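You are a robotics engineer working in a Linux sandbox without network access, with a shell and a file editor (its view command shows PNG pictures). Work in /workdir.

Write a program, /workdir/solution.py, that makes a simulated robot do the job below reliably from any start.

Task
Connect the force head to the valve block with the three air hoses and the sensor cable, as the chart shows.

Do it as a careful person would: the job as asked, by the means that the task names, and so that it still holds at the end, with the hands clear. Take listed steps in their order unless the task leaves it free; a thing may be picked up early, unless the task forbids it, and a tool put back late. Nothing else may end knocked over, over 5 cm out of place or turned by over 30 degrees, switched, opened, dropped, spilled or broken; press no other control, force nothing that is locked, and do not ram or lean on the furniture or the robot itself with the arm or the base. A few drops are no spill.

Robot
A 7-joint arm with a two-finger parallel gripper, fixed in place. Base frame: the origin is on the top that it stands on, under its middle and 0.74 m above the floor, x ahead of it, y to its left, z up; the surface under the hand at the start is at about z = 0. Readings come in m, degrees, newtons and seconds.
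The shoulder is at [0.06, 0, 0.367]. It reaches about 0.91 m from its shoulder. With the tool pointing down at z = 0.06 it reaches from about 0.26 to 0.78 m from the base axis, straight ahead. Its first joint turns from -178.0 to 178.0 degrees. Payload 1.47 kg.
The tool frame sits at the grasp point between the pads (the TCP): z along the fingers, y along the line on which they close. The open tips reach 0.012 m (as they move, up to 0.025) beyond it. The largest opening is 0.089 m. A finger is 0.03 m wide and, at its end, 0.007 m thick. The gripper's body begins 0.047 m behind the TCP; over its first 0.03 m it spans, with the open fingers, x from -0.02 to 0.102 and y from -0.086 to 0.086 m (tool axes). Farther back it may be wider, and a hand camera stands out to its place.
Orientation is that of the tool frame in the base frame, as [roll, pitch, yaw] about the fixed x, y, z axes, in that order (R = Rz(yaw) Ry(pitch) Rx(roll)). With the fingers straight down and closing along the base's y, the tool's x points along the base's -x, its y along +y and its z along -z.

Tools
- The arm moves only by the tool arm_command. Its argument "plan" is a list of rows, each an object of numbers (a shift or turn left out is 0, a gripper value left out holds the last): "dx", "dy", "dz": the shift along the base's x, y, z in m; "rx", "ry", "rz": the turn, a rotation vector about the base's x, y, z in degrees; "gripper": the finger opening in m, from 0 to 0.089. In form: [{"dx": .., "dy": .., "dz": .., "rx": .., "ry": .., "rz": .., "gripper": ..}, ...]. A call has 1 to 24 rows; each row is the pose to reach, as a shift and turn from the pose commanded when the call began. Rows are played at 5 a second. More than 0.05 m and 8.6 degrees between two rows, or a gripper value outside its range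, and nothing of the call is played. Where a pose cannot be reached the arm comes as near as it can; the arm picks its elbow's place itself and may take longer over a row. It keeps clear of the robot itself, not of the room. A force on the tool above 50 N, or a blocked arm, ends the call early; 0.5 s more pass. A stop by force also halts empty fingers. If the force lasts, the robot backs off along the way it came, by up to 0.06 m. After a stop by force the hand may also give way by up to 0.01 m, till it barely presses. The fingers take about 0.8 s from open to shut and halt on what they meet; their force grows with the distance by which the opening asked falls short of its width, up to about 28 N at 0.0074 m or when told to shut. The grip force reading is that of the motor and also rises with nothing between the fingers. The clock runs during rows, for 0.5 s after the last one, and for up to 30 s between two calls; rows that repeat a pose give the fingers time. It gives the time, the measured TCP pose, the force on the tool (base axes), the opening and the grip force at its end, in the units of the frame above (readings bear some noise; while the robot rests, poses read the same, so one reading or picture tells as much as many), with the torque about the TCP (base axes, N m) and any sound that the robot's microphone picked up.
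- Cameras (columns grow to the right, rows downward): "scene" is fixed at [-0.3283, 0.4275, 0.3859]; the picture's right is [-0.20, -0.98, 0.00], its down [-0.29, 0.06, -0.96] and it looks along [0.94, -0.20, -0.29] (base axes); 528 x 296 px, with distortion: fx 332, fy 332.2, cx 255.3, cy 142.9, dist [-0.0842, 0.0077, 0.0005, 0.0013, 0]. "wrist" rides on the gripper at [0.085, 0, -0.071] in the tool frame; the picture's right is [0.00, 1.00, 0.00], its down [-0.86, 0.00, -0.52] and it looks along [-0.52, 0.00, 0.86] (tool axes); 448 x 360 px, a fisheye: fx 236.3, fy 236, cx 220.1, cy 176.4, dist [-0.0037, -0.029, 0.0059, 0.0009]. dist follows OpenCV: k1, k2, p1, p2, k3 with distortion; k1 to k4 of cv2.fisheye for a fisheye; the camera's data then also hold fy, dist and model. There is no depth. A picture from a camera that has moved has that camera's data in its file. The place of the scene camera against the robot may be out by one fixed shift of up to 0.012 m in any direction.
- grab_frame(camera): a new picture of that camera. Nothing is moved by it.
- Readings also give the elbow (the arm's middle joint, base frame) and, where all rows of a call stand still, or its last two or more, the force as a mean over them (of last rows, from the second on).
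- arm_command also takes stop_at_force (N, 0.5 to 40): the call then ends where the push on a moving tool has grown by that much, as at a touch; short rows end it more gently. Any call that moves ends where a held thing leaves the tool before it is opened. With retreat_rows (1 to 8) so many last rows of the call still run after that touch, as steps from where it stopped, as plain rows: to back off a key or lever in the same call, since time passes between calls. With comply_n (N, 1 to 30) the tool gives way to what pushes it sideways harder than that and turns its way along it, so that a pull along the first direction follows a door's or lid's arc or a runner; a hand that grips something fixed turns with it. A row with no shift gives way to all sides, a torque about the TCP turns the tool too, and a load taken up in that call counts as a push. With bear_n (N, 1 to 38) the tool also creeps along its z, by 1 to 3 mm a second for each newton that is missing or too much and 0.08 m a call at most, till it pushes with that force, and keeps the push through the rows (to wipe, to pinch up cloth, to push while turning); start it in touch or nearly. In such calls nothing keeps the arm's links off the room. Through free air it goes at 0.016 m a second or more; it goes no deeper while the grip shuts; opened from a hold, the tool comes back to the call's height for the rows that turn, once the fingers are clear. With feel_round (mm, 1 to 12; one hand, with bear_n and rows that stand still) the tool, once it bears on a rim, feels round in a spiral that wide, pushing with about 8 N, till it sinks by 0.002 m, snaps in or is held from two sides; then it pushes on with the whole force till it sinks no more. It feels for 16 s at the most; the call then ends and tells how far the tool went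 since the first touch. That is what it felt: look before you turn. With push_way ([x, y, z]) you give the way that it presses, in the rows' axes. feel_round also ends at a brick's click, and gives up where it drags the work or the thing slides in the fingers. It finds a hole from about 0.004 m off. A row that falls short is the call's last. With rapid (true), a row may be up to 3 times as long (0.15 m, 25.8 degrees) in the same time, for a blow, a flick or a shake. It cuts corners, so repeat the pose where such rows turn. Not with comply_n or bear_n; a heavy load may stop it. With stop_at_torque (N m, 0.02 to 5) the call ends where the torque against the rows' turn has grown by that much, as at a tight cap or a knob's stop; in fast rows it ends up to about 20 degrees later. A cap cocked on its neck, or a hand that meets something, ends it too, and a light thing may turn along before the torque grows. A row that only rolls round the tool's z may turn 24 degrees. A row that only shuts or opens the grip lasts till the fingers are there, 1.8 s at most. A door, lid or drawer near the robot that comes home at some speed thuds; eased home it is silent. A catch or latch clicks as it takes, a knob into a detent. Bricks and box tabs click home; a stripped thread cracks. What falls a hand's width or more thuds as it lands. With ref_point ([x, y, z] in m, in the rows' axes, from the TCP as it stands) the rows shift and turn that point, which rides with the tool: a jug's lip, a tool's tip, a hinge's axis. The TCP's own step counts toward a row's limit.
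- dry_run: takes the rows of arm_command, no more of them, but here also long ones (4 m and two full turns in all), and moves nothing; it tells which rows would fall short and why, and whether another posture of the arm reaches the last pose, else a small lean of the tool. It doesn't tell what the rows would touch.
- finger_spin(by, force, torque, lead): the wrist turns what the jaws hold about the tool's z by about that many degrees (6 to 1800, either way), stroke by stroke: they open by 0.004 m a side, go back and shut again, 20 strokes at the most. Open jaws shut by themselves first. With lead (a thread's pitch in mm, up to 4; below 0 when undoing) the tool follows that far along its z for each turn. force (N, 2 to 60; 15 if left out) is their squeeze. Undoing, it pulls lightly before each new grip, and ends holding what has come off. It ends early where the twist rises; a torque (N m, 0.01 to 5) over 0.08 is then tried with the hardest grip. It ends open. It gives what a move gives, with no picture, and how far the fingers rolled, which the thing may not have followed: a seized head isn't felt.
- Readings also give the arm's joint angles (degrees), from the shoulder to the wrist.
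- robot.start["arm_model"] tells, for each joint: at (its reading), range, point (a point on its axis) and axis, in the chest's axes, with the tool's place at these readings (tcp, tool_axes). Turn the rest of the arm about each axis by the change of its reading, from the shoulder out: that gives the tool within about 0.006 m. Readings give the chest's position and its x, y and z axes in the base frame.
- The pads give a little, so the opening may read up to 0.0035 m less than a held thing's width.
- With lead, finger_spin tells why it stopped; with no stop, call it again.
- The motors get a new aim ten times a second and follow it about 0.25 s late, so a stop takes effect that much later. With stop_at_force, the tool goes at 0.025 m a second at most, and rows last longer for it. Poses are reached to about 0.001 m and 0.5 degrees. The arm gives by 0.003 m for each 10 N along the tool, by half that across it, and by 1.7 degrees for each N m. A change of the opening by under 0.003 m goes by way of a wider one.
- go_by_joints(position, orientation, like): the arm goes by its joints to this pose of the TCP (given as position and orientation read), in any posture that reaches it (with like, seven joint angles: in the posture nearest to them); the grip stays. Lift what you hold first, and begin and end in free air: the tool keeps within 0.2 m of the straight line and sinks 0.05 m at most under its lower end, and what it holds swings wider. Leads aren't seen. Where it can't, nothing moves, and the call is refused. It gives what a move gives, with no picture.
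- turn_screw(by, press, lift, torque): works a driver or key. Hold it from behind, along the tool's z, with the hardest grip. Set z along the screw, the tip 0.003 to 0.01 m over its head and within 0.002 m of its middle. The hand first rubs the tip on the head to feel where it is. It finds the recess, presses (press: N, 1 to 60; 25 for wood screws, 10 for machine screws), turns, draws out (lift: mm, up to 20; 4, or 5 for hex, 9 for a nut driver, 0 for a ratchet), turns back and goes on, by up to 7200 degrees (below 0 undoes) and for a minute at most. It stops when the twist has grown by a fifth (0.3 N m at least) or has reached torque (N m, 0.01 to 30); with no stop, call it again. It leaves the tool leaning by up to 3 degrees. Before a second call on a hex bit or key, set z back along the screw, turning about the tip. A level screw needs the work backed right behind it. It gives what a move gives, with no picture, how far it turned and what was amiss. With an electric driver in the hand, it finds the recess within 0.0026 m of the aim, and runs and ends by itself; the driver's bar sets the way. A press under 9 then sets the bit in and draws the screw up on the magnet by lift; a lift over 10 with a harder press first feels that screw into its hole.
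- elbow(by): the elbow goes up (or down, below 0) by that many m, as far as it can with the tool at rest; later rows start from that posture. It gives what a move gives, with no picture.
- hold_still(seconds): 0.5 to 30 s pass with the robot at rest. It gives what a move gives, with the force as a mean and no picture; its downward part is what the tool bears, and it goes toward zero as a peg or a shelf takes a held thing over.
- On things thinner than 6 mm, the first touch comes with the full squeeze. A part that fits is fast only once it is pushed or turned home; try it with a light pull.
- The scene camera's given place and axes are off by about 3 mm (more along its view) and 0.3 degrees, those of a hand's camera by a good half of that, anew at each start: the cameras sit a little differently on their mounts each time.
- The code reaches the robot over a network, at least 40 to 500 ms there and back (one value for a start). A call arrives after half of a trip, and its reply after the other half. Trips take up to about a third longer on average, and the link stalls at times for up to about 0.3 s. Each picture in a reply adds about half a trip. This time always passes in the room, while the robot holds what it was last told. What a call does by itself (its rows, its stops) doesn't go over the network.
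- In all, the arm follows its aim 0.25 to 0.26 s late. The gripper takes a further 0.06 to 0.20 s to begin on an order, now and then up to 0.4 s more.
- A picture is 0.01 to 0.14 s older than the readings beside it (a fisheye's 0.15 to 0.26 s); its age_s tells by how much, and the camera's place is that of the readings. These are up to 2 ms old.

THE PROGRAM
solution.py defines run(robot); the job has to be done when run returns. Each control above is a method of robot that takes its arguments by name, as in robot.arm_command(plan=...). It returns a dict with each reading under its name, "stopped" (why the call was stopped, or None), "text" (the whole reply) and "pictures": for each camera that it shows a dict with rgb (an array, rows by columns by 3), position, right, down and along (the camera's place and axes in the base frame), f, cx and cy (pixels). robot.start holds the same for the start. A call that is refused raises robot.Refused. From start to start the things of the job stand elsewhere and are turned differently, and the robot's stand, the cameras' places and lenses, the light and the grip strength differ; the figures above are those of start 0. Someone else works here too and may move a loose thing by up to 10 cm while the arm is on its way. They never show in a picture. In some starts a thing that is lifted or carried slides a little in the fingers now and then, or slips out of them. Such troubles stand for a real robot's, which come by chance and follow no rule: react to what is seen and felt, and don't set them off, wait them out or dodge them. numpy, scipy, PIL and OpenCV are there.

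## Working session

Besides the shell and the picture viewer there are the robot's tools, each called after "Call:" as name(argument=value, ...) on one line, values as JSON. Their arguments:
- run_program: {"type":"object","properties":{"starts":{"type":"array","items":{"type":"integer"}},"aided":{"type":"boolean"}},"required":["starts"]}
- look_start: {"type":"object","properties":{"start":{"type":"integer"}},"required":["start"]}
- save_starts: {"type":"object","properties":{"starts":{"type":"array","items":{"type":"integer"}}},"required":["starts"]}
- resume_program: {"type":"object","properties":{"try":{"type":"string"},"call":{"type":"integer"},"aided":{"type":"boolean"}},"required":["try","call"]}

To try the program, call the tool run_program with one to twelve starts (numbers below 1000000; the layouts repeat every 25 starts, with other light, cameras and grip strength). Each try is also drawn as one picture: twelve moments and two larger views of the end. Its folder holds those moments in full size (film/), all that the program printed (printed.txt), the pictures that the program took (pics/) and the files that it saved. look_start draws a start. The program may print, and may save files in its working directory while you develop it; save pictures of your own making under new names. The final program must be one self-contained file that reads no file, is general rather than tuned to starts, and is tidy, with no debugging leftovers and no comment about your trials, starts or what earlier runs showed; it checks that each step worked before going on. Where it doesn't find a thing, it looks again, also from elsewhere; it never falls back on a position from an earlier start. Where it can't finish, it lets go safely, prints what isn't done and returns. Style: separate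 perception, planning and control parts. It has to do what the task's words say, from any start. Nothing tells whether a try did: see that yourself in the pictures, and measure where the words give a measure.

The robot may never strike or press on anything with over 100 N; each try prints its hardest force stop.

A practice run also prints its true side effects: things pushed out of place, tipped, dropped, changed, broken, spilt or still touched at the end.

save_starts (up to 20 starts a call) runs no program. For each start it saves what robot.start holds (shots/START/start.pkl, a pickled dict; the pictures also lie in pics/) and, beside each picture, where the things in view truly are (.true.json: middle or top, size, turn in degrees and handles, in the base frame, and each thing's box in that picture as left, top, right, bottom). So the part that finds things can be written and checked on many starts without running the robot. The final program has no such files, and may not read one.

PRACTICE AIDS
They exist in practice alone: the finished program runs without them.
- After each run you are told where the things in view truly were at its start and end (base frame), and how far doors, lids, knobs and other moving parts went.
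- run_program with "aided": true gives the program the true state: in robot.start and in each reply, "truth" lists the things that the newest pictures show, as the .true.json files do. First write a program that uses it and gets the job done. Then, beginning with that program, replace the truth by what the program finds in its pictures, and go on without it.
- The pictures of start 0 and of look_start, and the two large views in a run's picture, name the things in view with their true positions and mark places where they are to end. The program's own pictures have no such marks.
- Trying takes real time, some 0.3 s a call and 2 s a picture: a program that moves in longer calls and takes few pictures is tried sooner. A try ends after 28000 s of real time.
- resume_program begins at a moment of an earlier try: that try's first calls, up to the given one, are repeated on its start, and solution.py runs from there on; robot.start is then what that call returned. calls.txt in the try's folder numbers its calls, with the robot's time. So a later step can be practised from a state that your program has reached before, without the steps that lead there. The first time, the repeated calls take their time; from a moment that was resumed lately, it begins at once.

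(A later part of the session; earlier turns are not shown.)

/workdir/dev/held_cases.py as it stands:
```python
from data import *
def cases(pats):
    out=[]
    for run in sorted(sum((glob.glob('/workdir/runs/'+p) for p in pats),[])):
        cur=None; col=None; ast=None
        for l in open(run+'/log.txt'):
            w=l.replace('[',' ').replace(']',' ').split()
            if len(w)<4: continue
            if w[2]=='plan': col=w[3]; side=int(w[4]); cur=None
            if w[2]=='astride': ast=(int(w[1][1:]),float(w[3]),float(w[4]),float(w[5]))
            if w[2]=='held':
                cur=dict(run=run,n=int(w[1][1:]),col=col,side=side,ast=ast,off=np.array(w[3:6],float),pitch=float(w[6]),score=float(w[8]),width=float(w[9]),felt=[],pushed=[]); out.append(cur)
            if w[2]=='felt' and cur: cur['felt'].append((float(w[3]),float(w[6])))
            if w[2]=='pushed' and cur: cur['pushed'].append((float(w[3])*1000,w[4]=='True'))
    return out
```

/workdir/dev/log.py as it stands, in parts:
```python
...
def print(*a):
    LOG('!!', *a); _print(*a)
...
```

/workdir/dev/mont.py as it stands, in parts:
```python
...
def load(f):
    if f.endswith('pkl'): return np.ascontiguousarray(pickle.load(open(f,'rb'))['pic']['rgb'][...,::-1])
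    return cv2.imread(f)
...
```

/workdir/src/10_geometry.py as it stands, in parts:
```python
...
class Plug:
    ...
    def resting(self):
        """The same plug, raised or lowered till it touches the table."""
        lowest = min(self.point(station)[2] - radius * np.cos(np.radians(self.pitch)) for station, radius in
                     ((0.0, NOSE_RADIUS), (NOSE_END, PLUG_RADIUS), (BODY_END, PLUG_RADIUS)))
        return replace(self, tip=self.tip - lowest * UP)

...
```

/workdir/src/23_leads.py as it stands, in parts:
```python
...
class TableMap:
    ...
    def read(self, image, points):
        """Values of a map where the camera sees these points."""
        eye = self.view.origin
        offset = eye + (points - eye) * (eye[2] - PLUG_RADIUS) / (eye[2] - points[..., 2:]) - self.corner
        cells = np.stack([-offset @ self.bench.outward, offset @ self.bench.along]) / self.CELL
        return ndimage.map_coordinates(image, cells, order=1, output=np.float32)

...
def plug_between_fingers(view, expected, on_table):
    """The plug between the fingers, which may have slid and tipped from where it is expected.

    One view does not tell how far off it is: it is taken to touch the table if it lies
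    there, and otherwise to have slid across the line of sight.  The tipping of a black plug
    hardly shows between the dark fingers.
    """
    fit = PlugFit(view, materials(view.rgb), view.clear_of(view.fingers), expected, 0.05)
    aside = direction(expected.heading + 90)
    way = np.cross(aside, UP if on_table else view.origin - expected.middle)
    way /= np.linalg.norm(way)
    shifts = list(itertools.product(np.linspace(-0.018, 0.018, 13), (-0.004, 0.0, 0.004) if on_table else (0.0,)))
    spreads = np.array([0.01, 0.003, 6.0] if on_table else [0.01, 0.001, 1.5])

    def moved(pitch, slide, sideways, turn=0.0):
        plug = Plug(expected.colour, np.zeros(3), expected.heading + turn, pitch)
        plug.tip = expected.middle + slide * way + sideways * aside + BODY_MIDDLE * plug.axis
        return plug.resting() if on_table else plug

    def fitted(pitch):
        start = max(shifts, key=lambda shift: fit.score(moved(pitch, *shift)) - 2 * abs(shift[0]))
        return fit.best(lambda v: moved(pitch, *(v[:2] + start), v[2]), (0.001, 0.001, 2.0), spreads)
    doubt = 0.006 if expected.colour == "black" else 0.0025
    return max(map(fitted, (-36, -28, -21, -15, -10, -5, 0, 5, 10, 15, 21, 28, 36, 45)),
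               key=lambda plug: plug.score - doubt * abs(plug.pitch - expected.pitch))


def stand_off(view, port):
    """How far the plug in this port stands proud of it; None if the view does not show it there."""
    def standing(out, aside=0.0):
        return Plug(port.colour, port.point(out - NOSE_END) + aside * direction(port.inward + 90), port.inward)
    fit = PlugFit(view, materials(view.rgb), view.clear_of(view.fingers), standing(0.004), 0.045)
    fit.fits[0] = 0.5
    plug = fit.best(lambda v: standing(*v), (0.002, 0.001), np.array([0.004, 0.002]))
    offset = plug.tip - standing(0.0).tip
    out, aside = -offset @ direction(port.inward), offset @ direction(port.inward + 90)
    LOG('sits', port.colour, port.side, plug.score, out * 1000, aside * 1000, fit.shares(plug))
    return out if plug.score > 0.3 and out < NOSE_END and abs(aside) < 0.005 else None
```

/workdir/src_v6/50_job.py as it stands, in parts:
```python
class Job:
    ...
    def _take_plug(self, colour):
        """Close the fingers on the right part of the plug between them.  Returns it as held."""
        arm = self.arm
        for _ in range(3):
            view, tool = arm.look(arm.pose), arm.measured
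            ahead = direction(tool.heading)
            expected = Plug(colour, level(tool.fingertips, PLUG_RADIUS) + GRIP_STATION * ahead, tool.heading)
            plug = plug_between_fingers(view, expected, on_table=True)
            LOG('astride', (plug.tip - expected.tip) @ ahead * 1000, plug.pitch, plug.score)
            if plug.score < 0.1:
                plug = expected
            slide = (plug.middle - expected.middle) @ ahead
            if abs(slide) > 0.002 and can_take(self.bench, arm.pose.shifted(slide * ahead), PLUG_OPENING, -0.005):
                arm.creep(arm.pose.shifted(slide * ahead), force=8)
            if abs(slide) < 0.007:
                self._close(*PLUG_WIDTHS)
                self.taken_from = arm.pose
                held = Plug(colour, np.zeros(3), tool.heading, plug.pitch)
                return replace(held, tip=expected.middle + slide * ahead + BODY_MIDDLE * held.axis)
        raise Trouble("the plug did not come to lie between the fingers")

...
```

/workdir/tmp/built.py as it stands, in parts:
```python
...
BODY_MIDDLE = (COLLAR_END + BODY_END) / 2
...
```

```bash
cd /workdir && cat src/30_planning.py
```

```text
# ============================================================================
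# Planning
# ============================================================================

PARK = Pose(np.array([0.38, 0.28, 0.42]), -75.0)
SEARCH_POSES = [Pose(np.array([0.42, 0.30, 0.25]), -75.0, 20.0),
                Pose(np.array([0.38, 0.28, 0.28]), -45.0, 20.0),
                Pose(np.array([0.48, 0.28, 0.28]), -105.0, 15.0)]
# How far behind its tip a plug is gripped: by its body, or by its boot to push on the body from behind.
GRIP_STATION, BOOT_STATION = 0.035, BODY_END + FINGER_HALF_WIDTH + 0.003
RUN_INS = (0.0, -0.008, 0.01, 0.02, 0.03, 0.04, 0.05, 0.06)
LEANS = (0.0, 7.0, 14.0, 20.0)
CARRY_HEIGHT, TRAVEL_HEIGHT = 0.11, 0.18
PLUG_OPENING, HOSE_OPENING = 0.024, 0.018
SAFE_OUT = TABLE_EDGE - 0.095


def aim(target, heading, tilt, distance, above=0.0):
    """The pose whose camera sees `target` at this distance, `above` degrees off its axis."""
    pose = Pose(np.zeros(3), heading, tilt)
    lean = np.radians(tilt + CAMERA_LEAN - above)
    sight = np.sin(lean) * direction(heading) - np.cos(lean) * UP
    return pose.at(target - distance * sight - pose.axes @ CAMERA_IN_TOOL)


def label_pose(block, attempt):
    return aim(block.centre, block.inward + (0, -8, 8)[attempt], 36, 0.19 - 0.01 * attempt, 8)


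def calibration_poses(bench):
    near, far = bench.blocks
    return [aim(near.centre, near.inward - 42, 12, 0.25), label_pose(near, 0), label_pose(far, 0),
            aim(far.centre, far.inward + 42, 12, 0.25), Pose(bench.point(0, 0.08, 0.17), bench.inward)]


def chart_route(bench, attempt):
    """Poses that rise in front of the chart and then look down on it."""
    return [Pose(bench.point(0, 0.05, 0.42), bench.inward, 15),
            Pose(bench.point((0, -0.02, 0.02)[attempt], -0.08, 0.50 - 0.01 * attempt), bench.inward, 30)]


def table_poses(bench, side, attempt=0):
    """Poses for looking at the table: this side of it, all of it, and the other side."""
    aside = (0.0, 0.04, -0.04)[attempt % 3]
    return [Pose(bench.point(u + aside * side, n + abs(aside), z), bench.inward)
            for u, n, z in ((0.16 * side, 0.17, 0.22), (0, 0.15, 0.30), (-0.16 * side, 0.17, 0.22))]


def inspection_poses(block):
    return [Pose(level(block.centre + out * block.outward + aside * block.right, 0.17), block.inward)
            for out, aside in ((0.04, 0.0), (0.08, 0.04), (0.08, -0.04))]


def ports_of(bench, wiring):
    return [Port(colour, side, block.socket(wiring[colour][k]), block.inward)
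            for k, (side, block) in enumerate(zip((-1, 1), bench.blocks)) for colour in COLOURS]


def stretch(pose):
    """How far out from the shoulder's axis this pose takes the wrist."""
    return np.linalg.norm(level(pose.position - HAND_LENGTH * pose.axes[:, 2] - SHOULDER))


def within_reach(pose):
    """The pose, drawn in and turned as far as the arm's length and the wrist's range require."""
    bearing = heading_of(pose.position - SHOULDER)
    excess = max(stretch(pose) - WRIST_REACH + np.interp(pose.position[2], (0.1, 0.3), (0.0, 0.035)), 0)
    return replace(pose.shifted(-excess * direction(bearing)),
                   heading=float(np.clip(pose.heading, bearing - 350, bearing - 5)))


def can_take(bench, pose, opening, margin=0.0):
    """Whether the hand can come straight down to this pose, with `margin` to spare around it."""
    wrist_turn = heading_of(pose.position - SHOULDER) - pose.heading
    if not (0.2 + margin < stretch(pose) < WRIST_REACH and 5 + 600 * margin < wrist_turn < 350 - 600 * margin):
        return False
    points = hand_points(opening) @ pose.axes.T + pose.position
    return all(box.distance(level(pose.position, box.low)) > 0.2
               or box.reaching_down().distance(points).min() > box.berth + margin for box in bench.obstacles)


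@dataclass
class Grasp:
    """A grip at a place on the table, `station` behind the tip of a lead that runs along `facing`.

    The fingers land `run_in` nearer the tip and slide back along the table, which sweeps
    off any other lead that crosses there.
    """
    place: np.ndarray
    heading: float
    facing: float
    station: float
    run_in: float = 0.0

    @property
    def on_plug(self):
        return self.station < BOOT_END

    @property
    def opening(self):
        return PLUG_OPENING if self.on_plug else HOSE_OPENING

    def pose(self):
        """The fingertips stand on the table.  For a plug that lies far out, the hand leans."""
        for tilt in LEANS if self.on_plug else LEANS[:1]:
            pose = Pose(np.zeros(3), self.heading, tilt)
            pose = pose.at(level(self.place, FINGER_HALF_WIDTH * np.sin(np.radians(tilt))) - pose.fingertips)
            if stretch(pose.shifted(max(self.run_in, 0) * direction(self.facing))) < WRIST_REACH - 0.01:
                break
        return pose

    @property
    def landing(self):
        return self.pose.shifted(self.run_in * direction(self.facing))

    def has_room(self, bench, margin=0.0):
        return bench.n(self.place) < TABLE_EDGE - 0.015 - margin and all(
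            can_take(bench, pose, self.opening, margin) for pose in (self.pose, self.landing)[:1 + bool(self.run_in)])

    @property
    def effort(self):
        if self.on_plug:
            return self.pose.tilt / 100 + (0.15 + 6 * abs(self.run_in) if self.run_in else 0.0)
        twist = self.heading - self.facing
        return 1.0 + 6 * self.station + abs(twist) / 1800 + abs(wrap(2 * twist)) / 80


class Crowding:
    """Tells how much the other leads are in the way of grips on one lead."""

    def __init__(self, table, colour):
        self.table, self.low, self.high = table, table.clutter(colour), table.clutter(colour, above=0.02)

    def _share(self, image, pose, nearest, farthest):
        offsets = np.array([(x, side * y, 0) for x in np.linspace(-0.018, 0.018, 15)
                            for y in np.arange(nearest, farthest + 0.001, 0.0015) for side in (-1, 1)])
        return self.table.read(image, level(pose.fingertips + turned(offsets, pose.heading), HOSE_RADIUS)).mean()

    def cost(self, grasp):
        """No lead may be under the fingertips, and no raised one between them or close beside them."""
        inner, outer = (PLUG_RADIUS if grasp.on_plug else HOSE_RADIUS) + 0.003, grasp.opening / 2 + FINGER_THICKNESS
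        return (grasp.effort + 30 * self._share(self.low, grasp.landing, inner, outer)
                + 15 * self._share(self.high, grasp.landing, 0.0, outer)
                + 3 * self._share(self.high, grasp.landing, outer, outer + 0.015))


@dataclass
class Record:
    """What has been tried for one port: where grips failed, and where its plug was laid."""
    failed: list = field(default_factory=list)
    laid: list = field(default_factory=list)

    @property
    def attempts(self):
        return len(self.failed) + len(self.laid)


@dataclass
class Sighting:
    """The loose end that belongs in a port, and the map in which it was found."""
    port: Port
    end: End
    table: TableMap


@dataclass
class Step:
    """One thing to do for a port: a grip, and where to lay the lead if it is a grip on its hose.

    `hardship` tells how much harder the other leads make it.
    """
    sighting: Sighting
    grasp: Grasp
    rest: Grasp = None
    plug_place: np.ndarray = None
    hardship: float = 0.0

    @property
    def port(self):
        return self.sighting.port


def natural_heading(port, heading):
    """The heading of a loose end, counted so that turning it to its port leaves no loop."""
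    return wrap(heading, port.inward + 90 * port.side)


def sight(port, table):
    """The sighting of this port's loose end; None if the map does not show its lead."""
    ends = list(table.ends[port.colour])
    if anchor := table.bench.anchor(port):
        end = ends[0] if ends else table.end_from(anchor)
    else:
        if len(ends) == 1:
            ends.append(End(None, ends[0].hose[::-1]))
        elif not ends and (hose := table.find_hose(port.colour)) is not None:
            ends = [End(None, hose), End(None, hose[::-1])]
        end = max(ends, key=lambda end: port.side * table.bench.u(end.hose[0]), default=None)
    return end and Sighting(port, end, table)


def plug_grasps(plug, port):
    heading = natural_heading(port, plug.heading)
    return [Grasp(level(plug.point(GRIP_STATION)), heading, heading, GRIP_STATION, run_in) for run_in in RUN_INS]


def hose_grasps(end, port, farthest):
    """Grips all along a hose, with the hand either way round, and square or a little askew."""
    for k in range(3, len(end.hose) - 2):
        facing = natural_heading(port, heading_of(end.hose[k - 2] - end.hose[k + 2]))
        if (station := end.station + k * TableMap.STEP) < farthest:
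            for flip, skew in itertools.product((0, -180, 180), (0, -11, 11)):
                yield Grasp(level(end.hose[k]), facing + flip + skew, facing, station)


def seen_again(grasp, table, port):
    """The same grip as a closer view shows it; None if the lead has gone or there is no room."""
    grasps = []
    if grasp.on_plug:
        grasps = [seen for end in table.ends[port.colour] for seen in plug_grasps(end.plug, port)]
    elif found := table.hose_near(port.colour, grasp.place, grasp.heading):
        point, heading = found
        facing = grasp.facing + wrap(2 * (heading - grasp.facing)) / 2
        grasps = [Grasp(level(point + shift * direction(facing)), heading + skew, facing, grasp.station + abs(shift))
                  for skew in (0, -6, 6, -12, 12) for shift in (0, -0.005, 0.005)]
    return min((seen for seen in grasps if np.linalg.norm(seen.place - grasp.place) < 0.06
                and abs(seen.facing - grasp.facing) < 40 and seen.has_room(table.bench, -0.003)),
               key=Crowding(table, port.colour).cost, default=None)


def free_layings(grasp, sighting, bend):
    """Ways to lay a lead with two loose ends: the grip's places, the plug's places, the turns, the costs.

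    The hoses are stiff: the whole lead follows the hand, and pushes on the others.  So it is
    turned little, and must not be sent toward the table's edge.
    """
    port, bench = sighting.port, sighting.table.bench
    most = max(30, 120 * min(0.1 / grasp.station, 1) ** 2) // 15 * 15
    u, n, turns = (values.ravel() for values in np.meshgrid(
        np.arange(-0.345, 0.346, 0.015), np.arange(0.07, 0.251, 0.015), np.arange(-most, most + 1, 15)))
    plugs = bench.point(u[:, None], n[:, None])
    places = plugs - (grasp.station - BODY_MIDDLE) * direction(grasp.facing + bend + turns)
    course = sighting.end.course[::-6]
    outermost = bench.n(places[:, None] + turned(course - grasp.place, 0.8 * turns[:, None])).max(1)
    slants = port.side * (grasp.facing + bend + turns - port.inward)
    costs = (np.abs(turns) / 200 + np.abs(slants - 75) / 400 + 3 * np.maximum((places - grasp.place) @ bench.outward, 0)
             + 30 * np.maximum(outermost - max(bench.n(course).max(), SAFE_OUT), 0))
    return places, plugs, turns, np.where((slants > 15) & (slants < 120), costs, np.inf)


def anchored_layings(grasp, port, anchor):
    """The same for a lead with one end in its port, which only stays in an easy arc from there."""
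    bends, shapes = (values.ravel() for values in np.meshgrid(np.arange(66, 151, 3), np.geomspace(1.3, 6, 12)))
    shares = 1 - np.linspace(1, 0, 30) ** shapes[:, None]
    headings = port.inward + port.side * (180 - bends[:, None] * shares)
    places = level(anchor.hose_start) + direction(headings).mean(1) * (HOSE_LENGTH + BOOT_END - grasp.station - 0.01)
    plugs = places + (grasp.station - BODY_MIDDLE) * direction(headings[:, -1])
    span = plugs - level(anchor.hose_start)
    costs = (6 * np.maximum(0.42 - np.linalg.norm(span, axis=1), 0)
             + 6 * np.maximum(-span @ direction(anchor.inward) - 0.11, 0))
    return places, plugs, headings[:, -1] - grasp.facing, costs


def relaying(grasp, sighting, record, ready):
    """The step that lays a lead, held by its hose, in the open; or None.

    With `ready`, the hand must then be able to take its plug.
    """
    port, table, bench = sighting.port, sighting.table, sighting.table.bench
    if anchor := bench.anchor(port):
        places, plugs, turns, costs = anchored_layings(grasp, port, anchor)
        plug_heading, margin = grasp.facing, 0.02
    else:
        bend = np.clip(wrap(heading_of(sighting.end.middle - grasp.place) - grasp.facing), -10, 10)
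        places, plugs, turns, costs = free_layings(grasp, sighting, bend)
        plug_heading = grasp.facing + 1.5 * bend
        margin = min(0.015 + 0.15 * max(grasp.station - 0.1, 0) + 0.008 * len(record.laid), 0.04)
    clutter = table.clutter(port.colour, blur=0.014)
    costs = (costs + 12 * table.read(clutter, plugs) + 4 * table.read(clutter, places)
             + 4 * np.linalg.norm(places - grasp.place, axis=1)
             + 10 * np.maximum(np.linalg.norm(level(plugs - SHOULDER), axis=1) - WRIST_REACH, 0)
             + sum(np.linalg.norm(plugs - spot, axis=1) < 0.03 for spot in record.failed + record.laid))
    in_the_open = (np.minimum(bench.n(places), bench.n(plugs)) > 0.06) & (bench.n(plugs) < TABLE_EDGE - 0.035)
    for k in sorted(np.flatnonzero(in_the_open & np.isfinite(costs)), key=costs.__getitem__):
        rest = Grasp(places[k], grasp.heading + turns[k], grasp.facing + turns[k], grasp.station)
        on_plug = Grasp(plugs[k], plug_heading + turns[k], plug_heading + turns[k], GRIP_STATION)
        if (on_plug.has_room(bench, margin) if ready else bench.n(plugs[k]) > 0.15) and rest.has_room(bench):
            return Step(sighting, grasp, rest, plugs[k])
    return None


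def step_for(sighting, record):
    """The easiest step for a loose end; None if there is none."""
    port, end, table = sighting.port, sighting.end, sighting.table
    crowding, anchor = Crowding(table, port.colour), table.bench.anchor(port)

    def cost(grasp):
        return crowding.cost(grasp) + 2 * sum(np.linalg.norm(grasp.place - spot) < 0.02 for spot in record.failed)
    grasps = [*(plug_grasps(end.plug, port) if end.plug else []), *hose_grasps(end, port, 0.3 if anchor else 0.38)]
    if anchor and len(end.hose) < 30 and (from_anchor := table.end_from(anchor)):
        grasps += hose_grasps(from_anchor, port, 0.3)
    grasps = [grasp for grasp in grasps if grasp.has_room(table.bench)]
    for ready, grasp in itertools.product((True, False), sorted(grasps, key=cost)[:12]):
        if step := Step(sighting, grasp) if grasp.on_plug else relaying(grasp, sighting, record, ready):
            return replace(step, hardship=cost(grasp) - min(other.effort for other in grasps))
    return None


def hindrance(step, other):
    """How much it would hinder the other step if this one came first."""
    port, table, bench = step.port, step.sighting.table, step.sighting.table.bench
    u = bench.u(port.mouth)
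    corners = [bench.point(u - port.side * inward, n) for inward, n in ((0, 0.02), (0, 0.12), (0.04, 0.19), (0.13, 0.23))]
    arch = np.vstack([np.linspace(first, second, 10) for first, second in zip(corners, corners[1:])])

    def under_arch(points, part=slice(None)):
        return np.linalg.norm(level(np.array(points)[:, None] - arch[part]), axis=-1).min() < 0.03
    buried = (under_arch([other.sighting.end.middle, other.grasp.place])
              or (other.rest is not None and under_arch(other.sighting.end.course, slice(11)))
              or not other.grasp.has_room(Bench(bench.blocks, bench.filled | {port})))
    crossed = under_arch(other.sighting.end.course) and abs(bench.u(other.port.mouth)) < abs(u)
    lifted = sum(table.lies_on(other.port.colour, port.colour, step.sighting.end.hose[:count]) for count in (18, 32))
    return max(buried * (1.5 if other.rest else 1.0), 0.45 * crossed) * (0.3 if step.rest else 1.0) + 0.6 * lifted


def next_step(sightings, records, last_port):
    """The step to do next on one block; None if there is none.

    The block is filled from the inside outward, unless that would bury or lift another end,
    another lead is in the way, a lead lies near the table's edge or has just been laid ready.
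    """
    steps = [step for sighting in sightings if (step := step_for(sighting, records[sighting.port]))]

    def cost(step):
        bench, record = step.sighting.table.bench, records[step.port]
        outermost = bench.n(step.sighting.end.middle if bench.anchor(step.port) else step.sighting.end.course).max()
        return (abs(bench.u(step.port.mouth)) + min(step.hardship, 1.5) + 0.3 * len(record.failed)
                + sum(hindrance(step, other) for other in steps if other is not step)
                - 12 * np.clip(outermost - SAFE_OUT - 0.03, 0, 0.06) - 0.5 * (step.port is last_port))
    for step in steps: LOG('   option', step.port.colour, cost(step), step.hardship, [hindrance(step, o) for o in steps if o is not step], step.sighting.end.plug, step.grasp, step.rest)
    return min(steps, key=cost, default=None)


def out_front(bench, pose):
    return pose.shifted(max(0.055 - bench.n(pose.position), 0) * bench.outward)


def carry_route(bench, start, goal):
    """Poses that lift a lead and carry it, clear of the blocks, to above the goal."""
    start, goal = start.raised_to(CARRY_HEIGHT), goal.raised_to(CARRY_HEIGHT)
    return [start, out_front(bench, start), out_front(bench, goal)]


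def is_buried(grasp, sighting):
    """Whether another lead lies on, or arches over, the stretch between a grip and its plug."""
    table, colour, end = sighting.table, sighting.port.colour, sighting.end
    hose = end.hose[:round((grasp.station - end.station) / TableMap.STEP) + 1]
    return (table.read(table.clutter(colour, above=0.02, blur=0.004), np.vstack([end.middle, hose])).max() > 0.2
            or any(table.lies_on(other, colour, hose) for other in COLOURS if other != colour))


def relay_route(bench, start, step, high):
    """Poses that carry a held hose to above its resting place.

    The `high` way draws it up and back, out from under the other leads, and lays it on top
    of them.  Half of a lead with two loose ends stays on the table, or it would curl up.
    """
    station, rest, anchor = step.grasp.station, step.rest, bench.anchor(step.port)
    behind = HOSE_LENGTH + BOOT_END - station
    height = max(min(0.03 + station, 0.3 if anchor else 0.025 + 0.5 * behind) * high, CARRY_HEIGHT)
    back = 0.5 * station if high and (anchor or is_buried(step.grasp, step.sighting)) else 0.0
    top = start.shifted(-back * direction(step.grasp.facing)).raised_to(height)
    beyond = rest.pose.shifted(0.2 * height * direction(rest.facing)).raised_to(height)
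    corners = [start.raised_to(CARRY_HEIGHT), out_front(bench, top), out_front(bench, beyond),
               rest.pose.raised_to(CARRY_HEIGHT * 0.7)]
    route = [first.toward(second, share) for first, second in zip(corners, corners[1:]) for share in (0.25, 0.5, 0.75, 1)]
    if anchor:
        route = [on_leash(pose, anchor.hose_start, 0.86 * (behind - 0.01)) for pose in route]
    return [corners[0], *map(within_reach, route), rest.pose.shifted(0.02 * UP)]


def on_leash(pose, post, length):
    """The pose, drawn in so that its fingertips are within this length of the post."""
    offset = pose.fingertips - post
    rise = min(offset[2], 0.55 * length)
    share = min(np.sqrt(length ** 2 - rise ** 2) / np.linalg.norm(level(offset)), 1)
    return pose.shifted(level(share * offset, rise) - offset)


def pose_at_port(port, tool, plug, gap):
    """The pose that holds the plug, as `tool` now does, `gap` in front of its socket."""
    tip_in_tool = (plug.tip - tool.position) @ tool.axes
    pose = Pose(np.zeros(3), tool.heading + wrap(port.inward - plug.heading, port.inward - tool.heading),
                float(np.clip(tool.tilt - plug.pitch, -6, 24)))
    return pose.at(port.point(gap) - pose.axes @ tip_in_tool)


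def search_offsets(port):
    """Shifts across a socket at which to try a plug, the likeliest first; its height is the least sure."""
    shifts = [(0.0022 * i, 0.00125 * j) for i in (-1, 0, 1) for j in range(-6, 7) if (i + j) % 2 == 0]
    return [aside * direction(port.inward + 90) + up * UP
            for aside, up in sorted(shifts, key=lambda shift: np.hypot(1.5 * shift[0], shift[1]))]


def pose_round_plug(port, proud, station):
    """The pose whose fingers stand on either side of a plug that is this far proud of its socket."""
    return Pose(port.point(station - NOSE_END + proud) + (FINGER_REACH - PLUG_RADIUS) * UP, port.inward)


def carried(plug, tool, new_tool):
    """The held plug after the tool has gone from one pose to another."""
    turn = new_tool.axes @ tool.axes.T
    axis = turn @ plug.axis
    return Plug(plug.colour, new_tool.position + turn @ (plug.tip - tool.position),
                heading_of(axis), float(np.degrees(np.arcsin(axis[2]))))
```

```bash
cd /workdir && cat src/40_arm.py; cat dev/mk.sh; cat dev/log.py; cat dev/res.py; cat tmp/lib.py
```

```text
# ============================================================================
# Control
# ============================================================================

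# What the opening reads on a plug and on a hose, and forces in newtons.
PLUG_WIDTHS, HOSE_WIDTHS = (0.012, 0.0172), (0.0012, 0.0075)
FEEL_FORCE, PUSH_FORCE, PULL_FORCE = 12, 29, 7


class Trouble(Exception):
    """A step did not work; the hand has to let go and look again."""


class Arm:
    """Moves the tool between poses and keeps track of the pose last commanded.

    `latched` is set by the snap of a plug going home and cleared by the pop of one coming out.
    """

    ROW_SHIFT, ROW_TURN, MOST_ROWS = 0.035, 8.0, 24

    def __init__(self, robot):
        self.robot = robot
        self.reading = robot.start
        self.mount = np.zeros(6)
        self.latched = False
        self.pose = Pose(np.zeros(3), 0.0)
        self.pose = self.measured

    @property
    def measured(self):
        axes = Rotation.from_euler("xyz", self.reading["orientation"], degrees=True).as_matrix()
        turn = Rotation.from_matrix(axes @ np.diag([-1.0, 1.0, -1.0]))
        heading, roll, pitch = turn.as_euler("ZXY", degrees=True)
        return Pose(np.array(self.reading["position"], float), wrap(heading, self.pose.heading), -pitch, roll)

    @property
    def force(self):
        return np.array(self.reading.get("mean force", self.reading["wrist_force"]), float)

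    @property
    def width(self):
        return self.reading["width"]

    def _row(self, pose, opening):
        turn = Rotation.from_matrix(pose.axes @ self.pose.axes.T).as_rotvec(degrees=True)
        row = dict(zip(("dx", "dy", "dz", "rx", "ry", "rz"),
                       map(float, np.r_[pose.position - self.pose.position, turn])))
        if opening is not None:
            row["gripper"] = float(opening)
        return row

    def _steps(self, goals, row_shift):
        steps, last = [], self.pose
        for goal in goals:
            turn = np.linalg.norm([goal.heading - last.heading, goal.tilt - last.tilt,
                                   goal.roll - last.roll])
            count = int(np.ceil(max(np.linalg.norm(goal.position - last.position) / row_shift,
                                    turn / self.ROW_TURN, 1)))
            steps += [last.toward(goal, k / count) for k in range(1, count + 1)]
            last = goal
        return steps

    def _play(self, steps, opening=None, **options):
        """One call.  Returns whether it ran to its end."""
        corners = np.array([pose.position for pose in (self.pose, *steps)])
        self.reading = self.robot.arm_command(
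            plan=[self._row(step, opening) for step in steps], **options)
        text, heard = self.reading["text"], str(self.reading.get("heard"))
        if "snap" in heard or "pop" in heard:
            self.latched = heard.rfind("snap") > heard.rfind("pop")
        stopped = self.reading["stopped"] or ("stop_at_force" in options and "out of reach" in text)
        self.pose = self.measured if stopped or "commanded pose is now the measured" in text else steps[-1]
        if "commanded pose now lies on the row's line" in text:
            path = np.linspace(corners[:-1], corners[1:], 30).reshape(-1, 3)
            self.pose = self.pose.at(path[np.argmin(np.linalg.norm(path - self.pose.position, axis=1))])
        return not stopped

    def _follow(self, steps, opening=None, **options):
        """As many calls as the steps need, none of which turns by half a turn.  Whether all ran."""
        while steps:
            count = self.MOST_ROWS
            while abs(steps[:count][-1].heading - self.pose.heading) > 170:
                count -= 1
            if not self._play(steps[:count], opening, **options):
                return False
            steps = steps[count:]
        return True

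    def move(self, *goals, opening=None, rest=0, row_shift=ROW_SHIFT):
        """Go through free air by way of the goals, then stand still for `rest` rows."""
        if not self._follow(self._steps(goals, row_shift) + [goals[-1]] * rest, opening):
            raise Trouble("a move was stopped: " + str(self.reading["stopped"]))
        reached = self.measured
        miss = np.linalg.norm(reached.position - self.pose.position)
        if miss > 0.012 or (rest > 1 and (miss > 0.0035 or np.abs(reached.axes - self.pose.axes).max() > 0.02)):
            self.pose = reached
        if miss > 0.012:
            raise Trouble("the arm fell short of a pose")

    def creep(self, *goals, force, row_shift=0.005):
        """Go slowly by way of the goals till the push grows by `force`; True if that ended it."""
        return not self._follow(self._steps(goals, row_shift), stop_at_force=force)

    def grip(self, opening):
        self._play([self.pose] * 3, opening)
        return self.width

    def unfold(self, pose):
        """Go to a pose by the joints, elbow up and with the wrist's range around it."""
        bearing = heading_of(pose.position - SHOULDER)
        posture = [bearing, -10, 0, 115, 0, 70, bearing - pose.heading - 180]
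        orientation = Rotation.from_matrix(pose.axes).as_euler("xyz", degrees=True)
        self.reading = self.robot.go_by_joints(position=pose.position.tolist(),
                                               orientation=orientation.tolist(), like=posture)
        self.pose = pose
        if self.reading["stopped"]:
            self.pose = self.measured

    def centre_elbow(self):
        """Undo the elbow's drift to one side, which would shorten the reach toward the base."""
        if abs(self.reading["joint angles"][2]) > 10:
            self.unfold(self.pose)

    def look(self, *route, opening=None):
        """Go by way of the route, come to rest, and take a picture with the hand's camera."""
        if route:
            self.move(*route, opening=opening, rest=3)
        tool = self.measured
        fingers = [tool.position + part @ tool.axes.T for part in hand_parts(self.width)[:4]]
        return View(self.robot.grab_frame(camera="wrist")["pictures"]["wrist"], self.mount, fingers)
cd /workdir && cat src/*.py dev/log.py > solution.py && python -m pyflakes solution.py 2>/dev/null; python -c "import solution"


import pickle
_STATE = {'robot': None, 'n': 0, 'arm': None}
def _fmt(x):
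    if isinstance(x, Grasp): return 'G(%.3f %.3f t%.0f h%.0f st%.3f f%.0f r%.0f)' % (*x.place[:2], x.pose.tilt, x.heading, x.station, x.facing, x.run_in*1000)
    if isinstance(x, Pose): return '%.3f %.3f %.3f h%.0f' % (*x.position, x.heading)
    if isinstance(x, Plug): return 'Plug(%s h%.1f s%.2f)' % (_fmt(x.point(0.026)), x.heading, x.score)
    if isinstance(x, (float, np.floating)): return '%.4f' % x if abs(x) < 0.1 else '%.2f' % x
    if isinstance(x, (np.ndarray, list)): return '[' + ' '.join(map(_fmt, x)) + ']'
    return str(x)
def LOG(*a):
    arm = _STATE['arm']
    open('log.txt', 'a').write('t%.0f v%d ' % (arm.reading['time_s'], _STATE['n']) + ' '.join(map(_fmt, a)) + '\n')
_print = print
def print(*a):
    LOG('!!', *a); _print(*a)
_init = Arm.__init__
def _init2(self, robot):
    _init(self, robot); _STATE['arm'] = self
Arm.__init__ = _init2
_look = Arm.look
def _look2(self, *route, **k):
    v = _look(self, *route, **k); _STATE['n'] += 1
    job = _STATE.get('job'); b = job.bench if job else None
    pickle.dump(dict(mount=self.mount, width=self.width, tool=vars(self.measured), q=self.reading['joint angles'],
                     blocks=b and [vars(x) for x in b.blocks], filled=b and [vars(p) for p in b.filled]), open('v%03d.pkl' % _STATE['n'], 'wb'))
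    return v
Arm.look = _look2
_jinit = Job.__init__
def _jinit2(self, robot):
    _jinit(self, robot); _STATE['job'] = self
Job.__init__ = _jinit2
_play0 = Arm._play
def _play2(self, steps, opening=None, **o):
    r = _play0(self, steps, opening, **o)
    open('replies.txt', 'a').write('--- %s %s %s\n%s\n' % (_fmt(steps[-1]), opening, o, self.reading['text']))
    return r
Arm._play = _play2
# res.py run:view [body.py] -> solution.py that goes on from the state at that view; prints the call number
import sys,pickle,glob,os,numpy as np
r,n=sys.argv[1].split(':'); n=int(n); run='/workdir/runs/'+r.replace('_','_start')
d=pickle.load(open(f'{run}/v{n:03d}.pkl','rb'))
def lit(x): return 'np.array(%r)'%x.tolist() if isinstance(x,np.ndarray) else repr(float(x)) if isinstance(x,np.floating) else repr(x)
src=''.join(open(f).read() for f in sorted(glob.glob('/workdir/src/*.py')))+open('/workdir/dev/log.py').read()
src+=f'''
def _survey(self):
    self.arm.mount = {lit(d['mount'])}
    self.arm.pose = Pose(np.zeros(3), {lit(d['tool']['heading'])}); self.arm.pose = self.arm.measured
    self.bench = Bench([{', '.join('Block(%s, %s)'%(lit(b['centre']),lit(b['inward'])) for b in d['blocks'])}])
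    self.ports = ports_of(self.bench, {{'yellow':[0,3],'red':[1,2],'blue':[2,0],'black':[3,1]}})
    self.bench.filled = {{p for p in self.ports if (p.colour, p.side) in {[(p['colour'],p['side']) for p in d['filled']]}}}
Job.survey = _survey
'''
if len(sys.argv)>2: src+=open(sys.argv[2]).read()
open('/workdir/solution.py','w').write(src)
L=[l for l in open(run+'/calls.txt') if 'grab_frame' in l]
print('resume at call',int(L[n-1].split()[0])-1,L[n-1])
def _mk(self,colour,side):
    arm=self.arm
    port=[p for p in self.ports if p.colour==colour and p.side==side][0]
    inward=direction(port.inward); left=direction(port.inward+90)
    B=np.array([inward,left,UP]); p0=arm.measured.position
    def rep(tag):
        m=arm.measured
        LOG(tag,'cmd',B@(arm.pose.position-p0)*1000,'meas',B@(m.position-p0)*1000,'F',B@arm.force,'T',B@np.array(arm.reading['torque']),'h',m.heading,m.tilt,m.roll,'w',arm.width,arm.reading.get('heard'),str(arm.reading['stopped'])[:60])
    return arm,port,inward,left,rep
```

```bash
cd /workdir && ls -t tmp/*.py | head -12; for f in $(ls -t tmp/*.py | head -6); do echo "== $f"; cat $f | head -60; done; cat dev/t_hand.py
```

```text
tmp/p.py
tmp/built.py
tmp/body.py
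tmp/lib.py
== tmp/p.py
import pickle,numpy as np
R=pickle.load(open('/workdir/tmp/hand.pkl','rb'))
for c in R:
    odd=len(c['felt'])>1 or not c['pushed'][-1][1]
    if odd or abs(c['dz'])>1.2 or abs(c['dd'])>1.5 or c['hp'] or c['apitch']:
        print(c['run'][-12:].replace('start',''),c['n'],c['col'][:3],'ODD' if odd else '   ','t%.0f'%c['tilt'],'| ast %.1f->%.1f p%d s%.2f'%(c['ast'][1],c['aslide'],c['apitch'],c['ascore']),'| held p%d s%.2f dd %.1f dz %.1f |'%(c['hp'],c['hs'],c['dd'],c['dz']),' '.join('%.1f@%.1f'%f for f in c['felt'][:1]+c['felt'][1:][-1:]),c['pushed'][-1][1])
== tmp/built.py
"""Hook a force head up to a valve block with three air hoses and a sensor cable.

The program has four parts: geometry, perception (pictures to places), planning
(places to poses) and control (poses to robot calls).  Lengths are in metres and
angles in degrees.  A "lead" is a hose or the cable, with a plug at each end.
"""
import functools
import itertools
from dataclasses import dataclass, field, replace

import cv2
import numpy as np
from scipy import ndimage, optimize
from scipy.spatial.transform import Rotation

COLOURS = ("yellow", "red", "blue", "black")
UP = np.array([0.0, 0.0, 1.0])

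# Sizes of the equipment.
SOCKET_PITCH = 0.042
SOCKET_HEIGHT = 0.055
RING_RADII = (0.0062, 0.0105)
BLOCK_HALF_LENGTH = 0.094
BLOCK_DEPTH = 0.095
BLOCK_HEIGHT = 0.11
TABLE_EDGE = 0.305  # in front of the blocks
HOSE_RADIUS = 0.003
HOSE_LENGTH = 0.47
NOSE_RADIUS, PLUG_RADIUS, BOOT_RADIUS = 0.0035, 0.0075, 0.0046
PLUG_AREA = 0.00065
# Where each part of a plug ends, measured back from the tip of its nose.
NOSE_END, COLLAR_END, BODY_END, BOOT_END = 0.013, 0.019, 0.042, 0.053
BODY_MIDDLE = (COLLAR_END + BODY_END) / 2

# Sizes of the robot.
SHOULDER = np.array([0.06, 0.0, 0.367])
WRIST_REACH, HAND_LENGTH = 0.715, 0.205
CAMERA_IN_TOOL = np.array([0.085, 0.0, -0.071])
CAMERA_LEAN = 31.1
FINGER_REACH = 0.025
FINGER_HALF_WIDTH = 0.015
FINGER_THICKNESS = 0.007
WIDE_OPEN = 0.089


# ============================================================================
# Geometry
# ============================================================================

def direction(heading):
    """The level unit vector with this heading, or one for each of an array of headings."""
    angle = np.radians(heading)
    return np.stack([np.cos(angle), np.sin(angle), np.zeros_like(angle)], axis=-1)


def heading_of(vector):
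    return float(np.degrees(np.arctan2(vector[1], vector[0])))


def wrap(angle, about=0.0):
== tmp/body.py
def _mk(self,colour,side):
    arm=self.arm
    port=[p for p in self.ports if p.colour==colour and p.side==side][0]
    inward=direction(port.inward); left=direction(port.inward+90)
    B=np.array([inward,left,UP]); p0=arm.measured.position
    def rep(tag):
        m=arm.measured
        LOG(tag,'cmd',B@(arm.pose.position-p0)*1000,'meas',B@(m.position-p0)*1000,'F',B@arm.force,'T',B@np.array(arm.reading['torque']),'h',m.heading,m.tilt,m.roll,'w',arm.width,arm.reading.get('heard'),str(arm.reading['stopped'])[:60])
    return arm,port,inward,left,rep
def _ca(self):
    arm,port,inward,left,rep=_mk(self,'yellow',-1)
    self._push(inward, FEEL_FORCE); rep('felt')
    for k in range(6):
        arm._play([arm.pose.shifted(-0.002*UP)]*4); rep('down %d'%k)
    for k in range(7):
        arm._play([arm.pose.shifted(0.0025*inward)]*4); rep(k)
        if arm.reading['stopped'] or arm.latched or np.linalg.norm(arm.force)>38: break
    arm.move(arm.measured); rep('eased')
Job.connect_all = _ca
== tmp/lib.py
def _mk(self,colour,side):
    arm=self.arm
    port=[p for p in self.ports if p.colour==colour and p.side==side][0]
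    inward=direction(port.inward); left=direction(port.inward+90)
    B=np.array([inward,left,UP]); p0=arm.measured.position
    def rep(tag):
        m=arm.measured
        LOG(tag,'cmd',B@(arm.pose.position-p0)*1000,'meas',B@(m.position-p0)*1000,'F',B@arm.force,'T',B@np.array(arm.reading['torque']),'h',m.heading,m.tilt,m.roll,'w',arm.width,arm.reading.get('heard'),str(arm.reading['stopped'])[:60])
    return arm,port,inward,left,rep
from held_cases import *
from dataclasses import replace
from multiprocessing import Pool
R=pickle.load(open('tmp/pitch.pkl','rb'))
def one(c):
    va,_=vload(c['run'],c['ast'][0]); ta=va.tool; ahead=S.direction(ta.heading)
    e0=S.Plug(c['col'],S.level(ta.fingertips,S.PLUG_RADIUS)+S.GRIP_STATION*ahead,ta.heading)
    a=S.plug_between_fingers(va,e0,True); pa=a if a.score>=0.1 else e0
    slide=(pa.middle-e0.middle)@ahead
    held=S.Plug(c['col'],np.zeros(3),ta.heading,pa.pitch); held=replace(held,tip=e0.middle+slide*ahead+S.BODY_MIDDLE*held.axis).resting()
    # what the old program did
    o=S.Plug(c['col'],np.zeros(3),ta.heading,c['ast'][2]); old=c['ast'][1]/1000+S.BODY_MIDDLE*(1-np.cos(np.radians(o.pitch)))
    if c['ast'][3]<0.1: old=0; o.pitch=0
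    o.tip=e0.middle+old*ahead+S.BODY_MIDDLE*o.axis
    tg=ta.shifted(old*ahead) if abs(old)>0.002 else ta
    v,b=vload(c['run'],c['n']); exp=S.carried(held,tg,v.tool)
    p=S.plug_between_fingers(v,exp,False)
    oldtip=S.carried(o,tg,v.tool).tip+c['off']/1000
    d=p.tip-oldtip
    c.update(aslide=slide*1e3,apitch=a.pitch,ascore=a.score,hp=p.pitch,hs=p.score,dd=d@S.direction(v.tool.heading)*1e3,dz=d[2]*1e3)
    return c
if __name__=='__main__':
    R=Pool(2).map(one,R); pickle.dump(R,open('tmp/hand.pkl','wb'))
```

```bash
cd /workdir && python - <<'E'
import re
p='src/23_leads.py'; s=open(p).read()
old=s[s.index('    doubt = 0.006 if expected.colour'):s.index('def stand_off')]
new='''    dark = expected.colour == "black"
    pitches = (0,) if dark and on_table else (-36, -28, -21, -15, -10, 0, 10, 15, 21, 28, 36, 45)
    return max(map(fitted, pitches),
               key=lambda plug: plug.score - (0.008 if dark else 0.003) * abs(plug.pitch - expected.pitch))


'''
s=s.replace(old,new); open(p,'w').write(s)
p='src/50_job.py'; s=open(p).read()
s=s.replace("return replace(held, tip=expected.middle + slide * ahead + BODY_MIDDLE * held.axis)\n","return replace(held, tip=expected.middle + slide * ahead + BODY_MIDDLE * held.axis).resting()\n")
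open(p,'w').write(s)
E
sh dev/mk.sh; nproc; cat dev/held_cases.py | head -40; (time python dev/t_hand.py) 2>&1 | tail -4
python - <<'E'
import pickle,numpy as np,collections
R=pickle.load(open('/workdir/tmp/hand.pkl','rb'))
print(len(R))
for col in ('yellow','red','blue','black'):
    C=[c for c in R if c['col']==col]
    print(col,len(C),'apitch',collections.Counter(c['apitch'] for c in C).most_common(),'hp',collections.Counter(c['hp'] for c in C).most_common(),'dd %.2f+-%.2f dz %.2f+-%.2f'%(np.median([c['dd'] for c in C]),np.std([c['dd'] for c in C]),np.median([c['dz'] for c in C]),np.std([c['dz'] for c in C])))
n=0
for c in R:
    odd=len(c['felt'])>1 or not c['pushed'][-1][1]
    if (odd or abs(c['dz'])>1.5 or abs(c['dd'])>2 or c['hp'] or c['apitch']) and (n:=n+1)<60:
        print(c['run'][-12:].replace('start',''),c['n'],c['col'][:3],'ODD' if odd else '   ','t%.0f'%c['tilt'],'| ast %.1f->%.1f p%d s%.2f'%(c['ast'][1],c['aslide'],c['apitch'],c['ascore']),'| held p%d s%.2f dd %.1f dz %.1f |'%(c['hp'],c['hs'],c['dd'],c['dz']),' '.join('%.1f@%.1f'%f for f in c['felt'][:1]+c['felt'][1:][-1:]),c['pushed'][-1][1])
print(n)
E
```

```text
2
from data import *
def cases(pats):
    out=[]
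    for run in sorted(sum((glob.glob('/workdir/runs/'+p) for p in pats),[])):
        cur=None; col=None; ast=None
        for l in open(run+'/log.txt'):
            w=l.replace('[',' ').replace(']',' ').split()
            if len(w)<4: continue
            if w[2]=='plan': col=w[3]; side=int(w[4]); cur=None
            if w[2]=='astride': ast=(int(w[1][1:]),float(w[3]),float(w[4]),float(w[5]))
            if w[2]=='held':
                cur=dict(run=run,n=int(w[1][1:]),col=col,side=side,ast=ast,off=np.array(w[3:6],float),pitch=float(w[6]),score=float(w[8]),width=float(w[9]),felt=[],pushed=[]); out.append(cur)
            if w[2]=='felt' and cur: cur['felt'].append((float(w[3]),float(w[6])))
            if w[2]=='pushed' and cur: cur['pushed'].append((float(w[3])*1000,w[4]=='True'))
    return out

real	5m29.657s
user	10m42.730s
sys	0m9.071s
288
yellow 73 apitch [(0, 71), (-10, 1), (-15, 1)] hp [(0, 71), (-10, 1), (-15, 1)] dd -0.01+-1.13 dz -0.02+-0.49
red 73 apitch [(0, 66), (-10, 7)] hp [(0, 66), (-10, 7)] dd -0.02+-2.53 dz 0.01+-0.94
blue 72 apitch [(0, 67), (-10, 5)] hp [(0, 67), (-10, 5)] dd 0.01+-1.26 dz -0.01+-0.72
black 70 apitch [(0, 70)] hp [(0, 70)] dd 0.00+-0.52 dz 0.00+-0.40
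020_302 17 yel ODD t-0 | ast 1.9->1.9 p0 s0.55 | held p0 s0.48 dd -0.4 dz -0.4 | 2.4@0.4 10.5@0.5 True
020_302 37 bla ODD t-0 | ast 2.9->2.9 p0 s0.83 | held p0 s0.77 dd -0.3 dz -0.3 | 1.3@0.7 10.6@-1.1 True
020_302 47 blu     t7 | ast 1.9->-2.9 p-10 s0.52 | held p-10 s0.42 dd -5.4 dz -2.7 | 11.6@1.4 True
020_303 38 red ODD t20 | ast -10.6->-9.7 p0 s0.46 | held p0 s0.46 dd -7.5 dz 4.1 | 11.0@-0.7 False
020_303 47 bla ODD t0 | ast 3.2->3.2 p0 s0.82 | held p0 s0.73 dd -0.3 dz -0.3 | -0.2@0.1 9.7@0.7 True
020_304 21 yel ODD t-0 | ast 1.9->2.0 p0 s0.50 | held p0 s0.58 dd -0.1 dz -0.1 | 2.0@0.6 10.5@-3.5 True
020_304 29 bla ODD t0 | ast 0.8->-6.3 p0 s0.77 | held p0 s0.57 dd -4.0 dz 2.7 | 3.8@2.6 False
020_306 46 yel ODD t-0 | ast 2.2->2.3 p0 s0.49 | held p0 s0.55 dd -0.0 dz 0.0 | 0.2@-0.9 7.8@-3.4 True
020_307 25 blu ODD t0 | ast 1.4->1.6 p0 s0.54 | held p0 s0.62 dd 0.2 dz 0.0 | 2.9@0.5 9.8@0.5 True
020_307 29 bla ODD t0 | ast -0.1->-0.1 p0 s0.85 | held p0 s0.70 dd 0.1 dz 0.1 | 0.1@1.1 8.1@1.2 True
020_307 39 red ODD t14 | ast 1.9->2.0 p0 s0.42 | held p0 s0.38 dd 0.1 dz -0.1 | 1.4@1.1 10.7@0.1 True
020_312 15 yel ODD t-0 | ast -3.4->-3.1 p0 s0.52 | held p0 s0.52 dd 0.7 dz 0.5 | -1.0@1.3 7.8@-1.4 True
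020_312 19 red ODD t-0 | ast 0.5->0.5 p0 s0.43 | held p0 s0.47 dd -0.2 dz -0.2 | -0.4@4.5 9.0@-0.2 True
020_312 29 bla ODD t-0 | ast 0.4->0.4 p0 s0.83 | held p0 s0.70 dd -0.0 dz -0.0 | 7.2@1.0 10.0@0.1 True
020_313 40 blu ODD t-0 | ast 0.5->0.5 p0 s0.62 | held p0 s0.67 dd -0.0 dz -0.0 | 1.7@-0.2 11.5@-2.5 True
020_317 22 red     t-0 | ast 1.7->-2.8 p-10 s0.43 | held p-10 s0.42 dd -4.8 dz -1.9 | 10.4@-0.6 True
020_317 36 blu ODD t-0 | ast 1.1->1.0 p0 s0.51 | held p0 s0.63 dd -0.2 dz -0.1 | 0.9@1.0 8.6@-2.7 True
022_408 13 red ODD t-0 | ast 2.1->2.1 p0 s0.49 | held p0 s0.62 dd -0.1 dz -0.1 | 2.5@-0.4 10.0@-3.1 True
022_409 29 bla ODD t0 | ast 0.9->0.9 p0 s0.84 | held p0 s0.71 dd 0.0 dz 0.0 | 12.4@-0.2 8.1@-0.3 True
022_409 37 bla ODD t-0 | ast 2.0->2.3 p0 s0.83 | held p0 s0.74 dd -0.0 dz -0.5 | -0.5@-0.6 8.7@1.3 True
022_409 45 blu     t-0 | ast 3.9->0.1 p-10 s0.63 | held p-10 s0.53 dd -4.3 dz -2.5 | 10.1@1.6 True
022_411 17 bla ODD t-0 | ast -0.4->-0.4 p0 s0.85 | held p0 s0.67 dd 0.1 dz 0.1 | -0.8@-0.1 7.6@1.8 True
022_411 24 red     t0 | ast -0.1->-4.1 p-10 s0.48 | held p-10 s0.46 dd -4.4 dz -2.4 | 9.6@0.6 True
022_413 29 yel ODD t-0 | ast 3.4->-1.8 p-10 s0.48 | held p-10 s0.50 dd -5.1 dz -1.8 | 6.9@1.6 False
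022_415 49 blu ODD t7 | ast 4.2->4.1 p0 s0.60 | held p0 s0.52 dd -0.1 dz -0.0 | 3.0@-2.4 12.5@-0.7 True
022_418 56 yel ODD t20 | ast -2.6->-2.5 p0 s0.47 | held p0 s0.36 dd -0.2 dz -0.5 | 3.5@-0.7 False
022_419 48 blu ODD t7 | ast -6.9->-11.3 p-10 s0.57 | held p-10 s0.49 dd -5.1 dz -2.7 | 14.8@-2.1 False
022_420 19 yel ODD t-0 | ast 1.2->1.1 p0 s0.54 | held p0 s0.58 dd 0.0 dz 0.1 | 1.3@-0.0 10.6@-2.7 True
022_420 30 bla ODD t-0 | ast 0.5->0.5 p0 s0.85 | held p0 s0.76 dd 0.1 dz 0.1 | 1.3@-1.1 8.7@-1.4 True
022_422 13 red ODD t0 | ast 0.9->-3.2 p-10 s0.43 | held p-10 s0.47 dd -4.5 dz -2.4 | 12.4@-0.4 14.1@-1.0 True
022_422 25 blu ODD t-0 | ast 0.6->0.6 p0 s0.48 | held p0 s0.62 dd 0.0 dz 0.0 | 12.6@-0.1 14.6@-1.1 True
022_422 32 yel ODD t20 | ast 5.8->5.8 p0 s0.26 | held p0 s0.40 dd -0.5 dz -1.0 | 14.1@0.2 False
022_424 21 red     t-0 | ast 1.7->-2.4 p-10 s0.50 | held p-10 s0.49 dd -4.4 dz -2.3 | 11.2@-0.3 True
024_502 47 blu     t7 | ast 1.3->-3.0 p-10 s0.53 | held p-10 s0.43 dd -5.4 dz -3.1 | 5.3@-0.1 True
024_503 19 red     t-0 | ast 1.0->-3.1 p-10 s0.45 | held p-10 s0.42 dd -4.5 dz -2.3 | 10.3@-0.1 True
024_503 37 red ODD t20 | ast -10.7->-20.3 p-10 s0.39 | held p-10 s0.26 dd -17.9 dz 3.2 | 14.5@0.5 False
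024_505 23 yel ODD t-0 | ast 1.7->1.7 p0 s0.50 | held p0 s0.56 dd -0.0 dz 0.0 | 1.5@0.3 10.9@-2.0 True
024_505 35 yel ODD t7 | ast 4.3->4.4 p0 s0.48 | held p0 s0.46 dd -0.3 dz -0.5 | 0.8@1.8 9.8@0.8 True
024_506 15 yel ODD t0 | ast 1.4->1.5 p0 s0.57 | held p0 s0.38 dd -0.1 dz -0.2 | -3.9@0.3 11.9@-3.1 False
024_506 34 bla ODD t-0 | ast -3.0->-2.9 p0 s0.72 | held p0 s0.63 dd -0.2 dz -0.2 | 1.6@2.3 5.1@5.5 False
024_506 40 blu ODD t-0 | ast 2.0->2.1 p0 s0.61 | held p0 s0.69 dd -1.2 dz -1.3 | 2.6@0.5 10.7@-3.4 True
024_508 23 yel ODD t1 | ast 6.2->-1.5 p-15 s0.46 | held p-15 s0.43 dd -8.1 dz -3.0 | 11.7@0.5 False
024_508 47 blu ODD t0 | ast 1.8->1.8 p0 s0.51 | held p0 s0.61 dd 0.1 dz 0.0 | 10.1@-0.5 False
024_513 23 yel ODD t-0 | ast 2.6->2.6 p0 s0.48 | held p0 s0.52 dd -0.8 dz -0.8 | 8.8@1.7 False
024_513 55 blu ODD t0 | ast 4.4->0.9 p-10 s0.56 | held p-10 s0.52 dd -4.0 dz -2.4 | 11.6@0.6 False
024_518 20 red     t0 | ast 2.1->-2.4 p-10 s0.48 | held p-10 s0.45 dd -4.9 dz -2.3 | 11.1@-0.9 True
46
```

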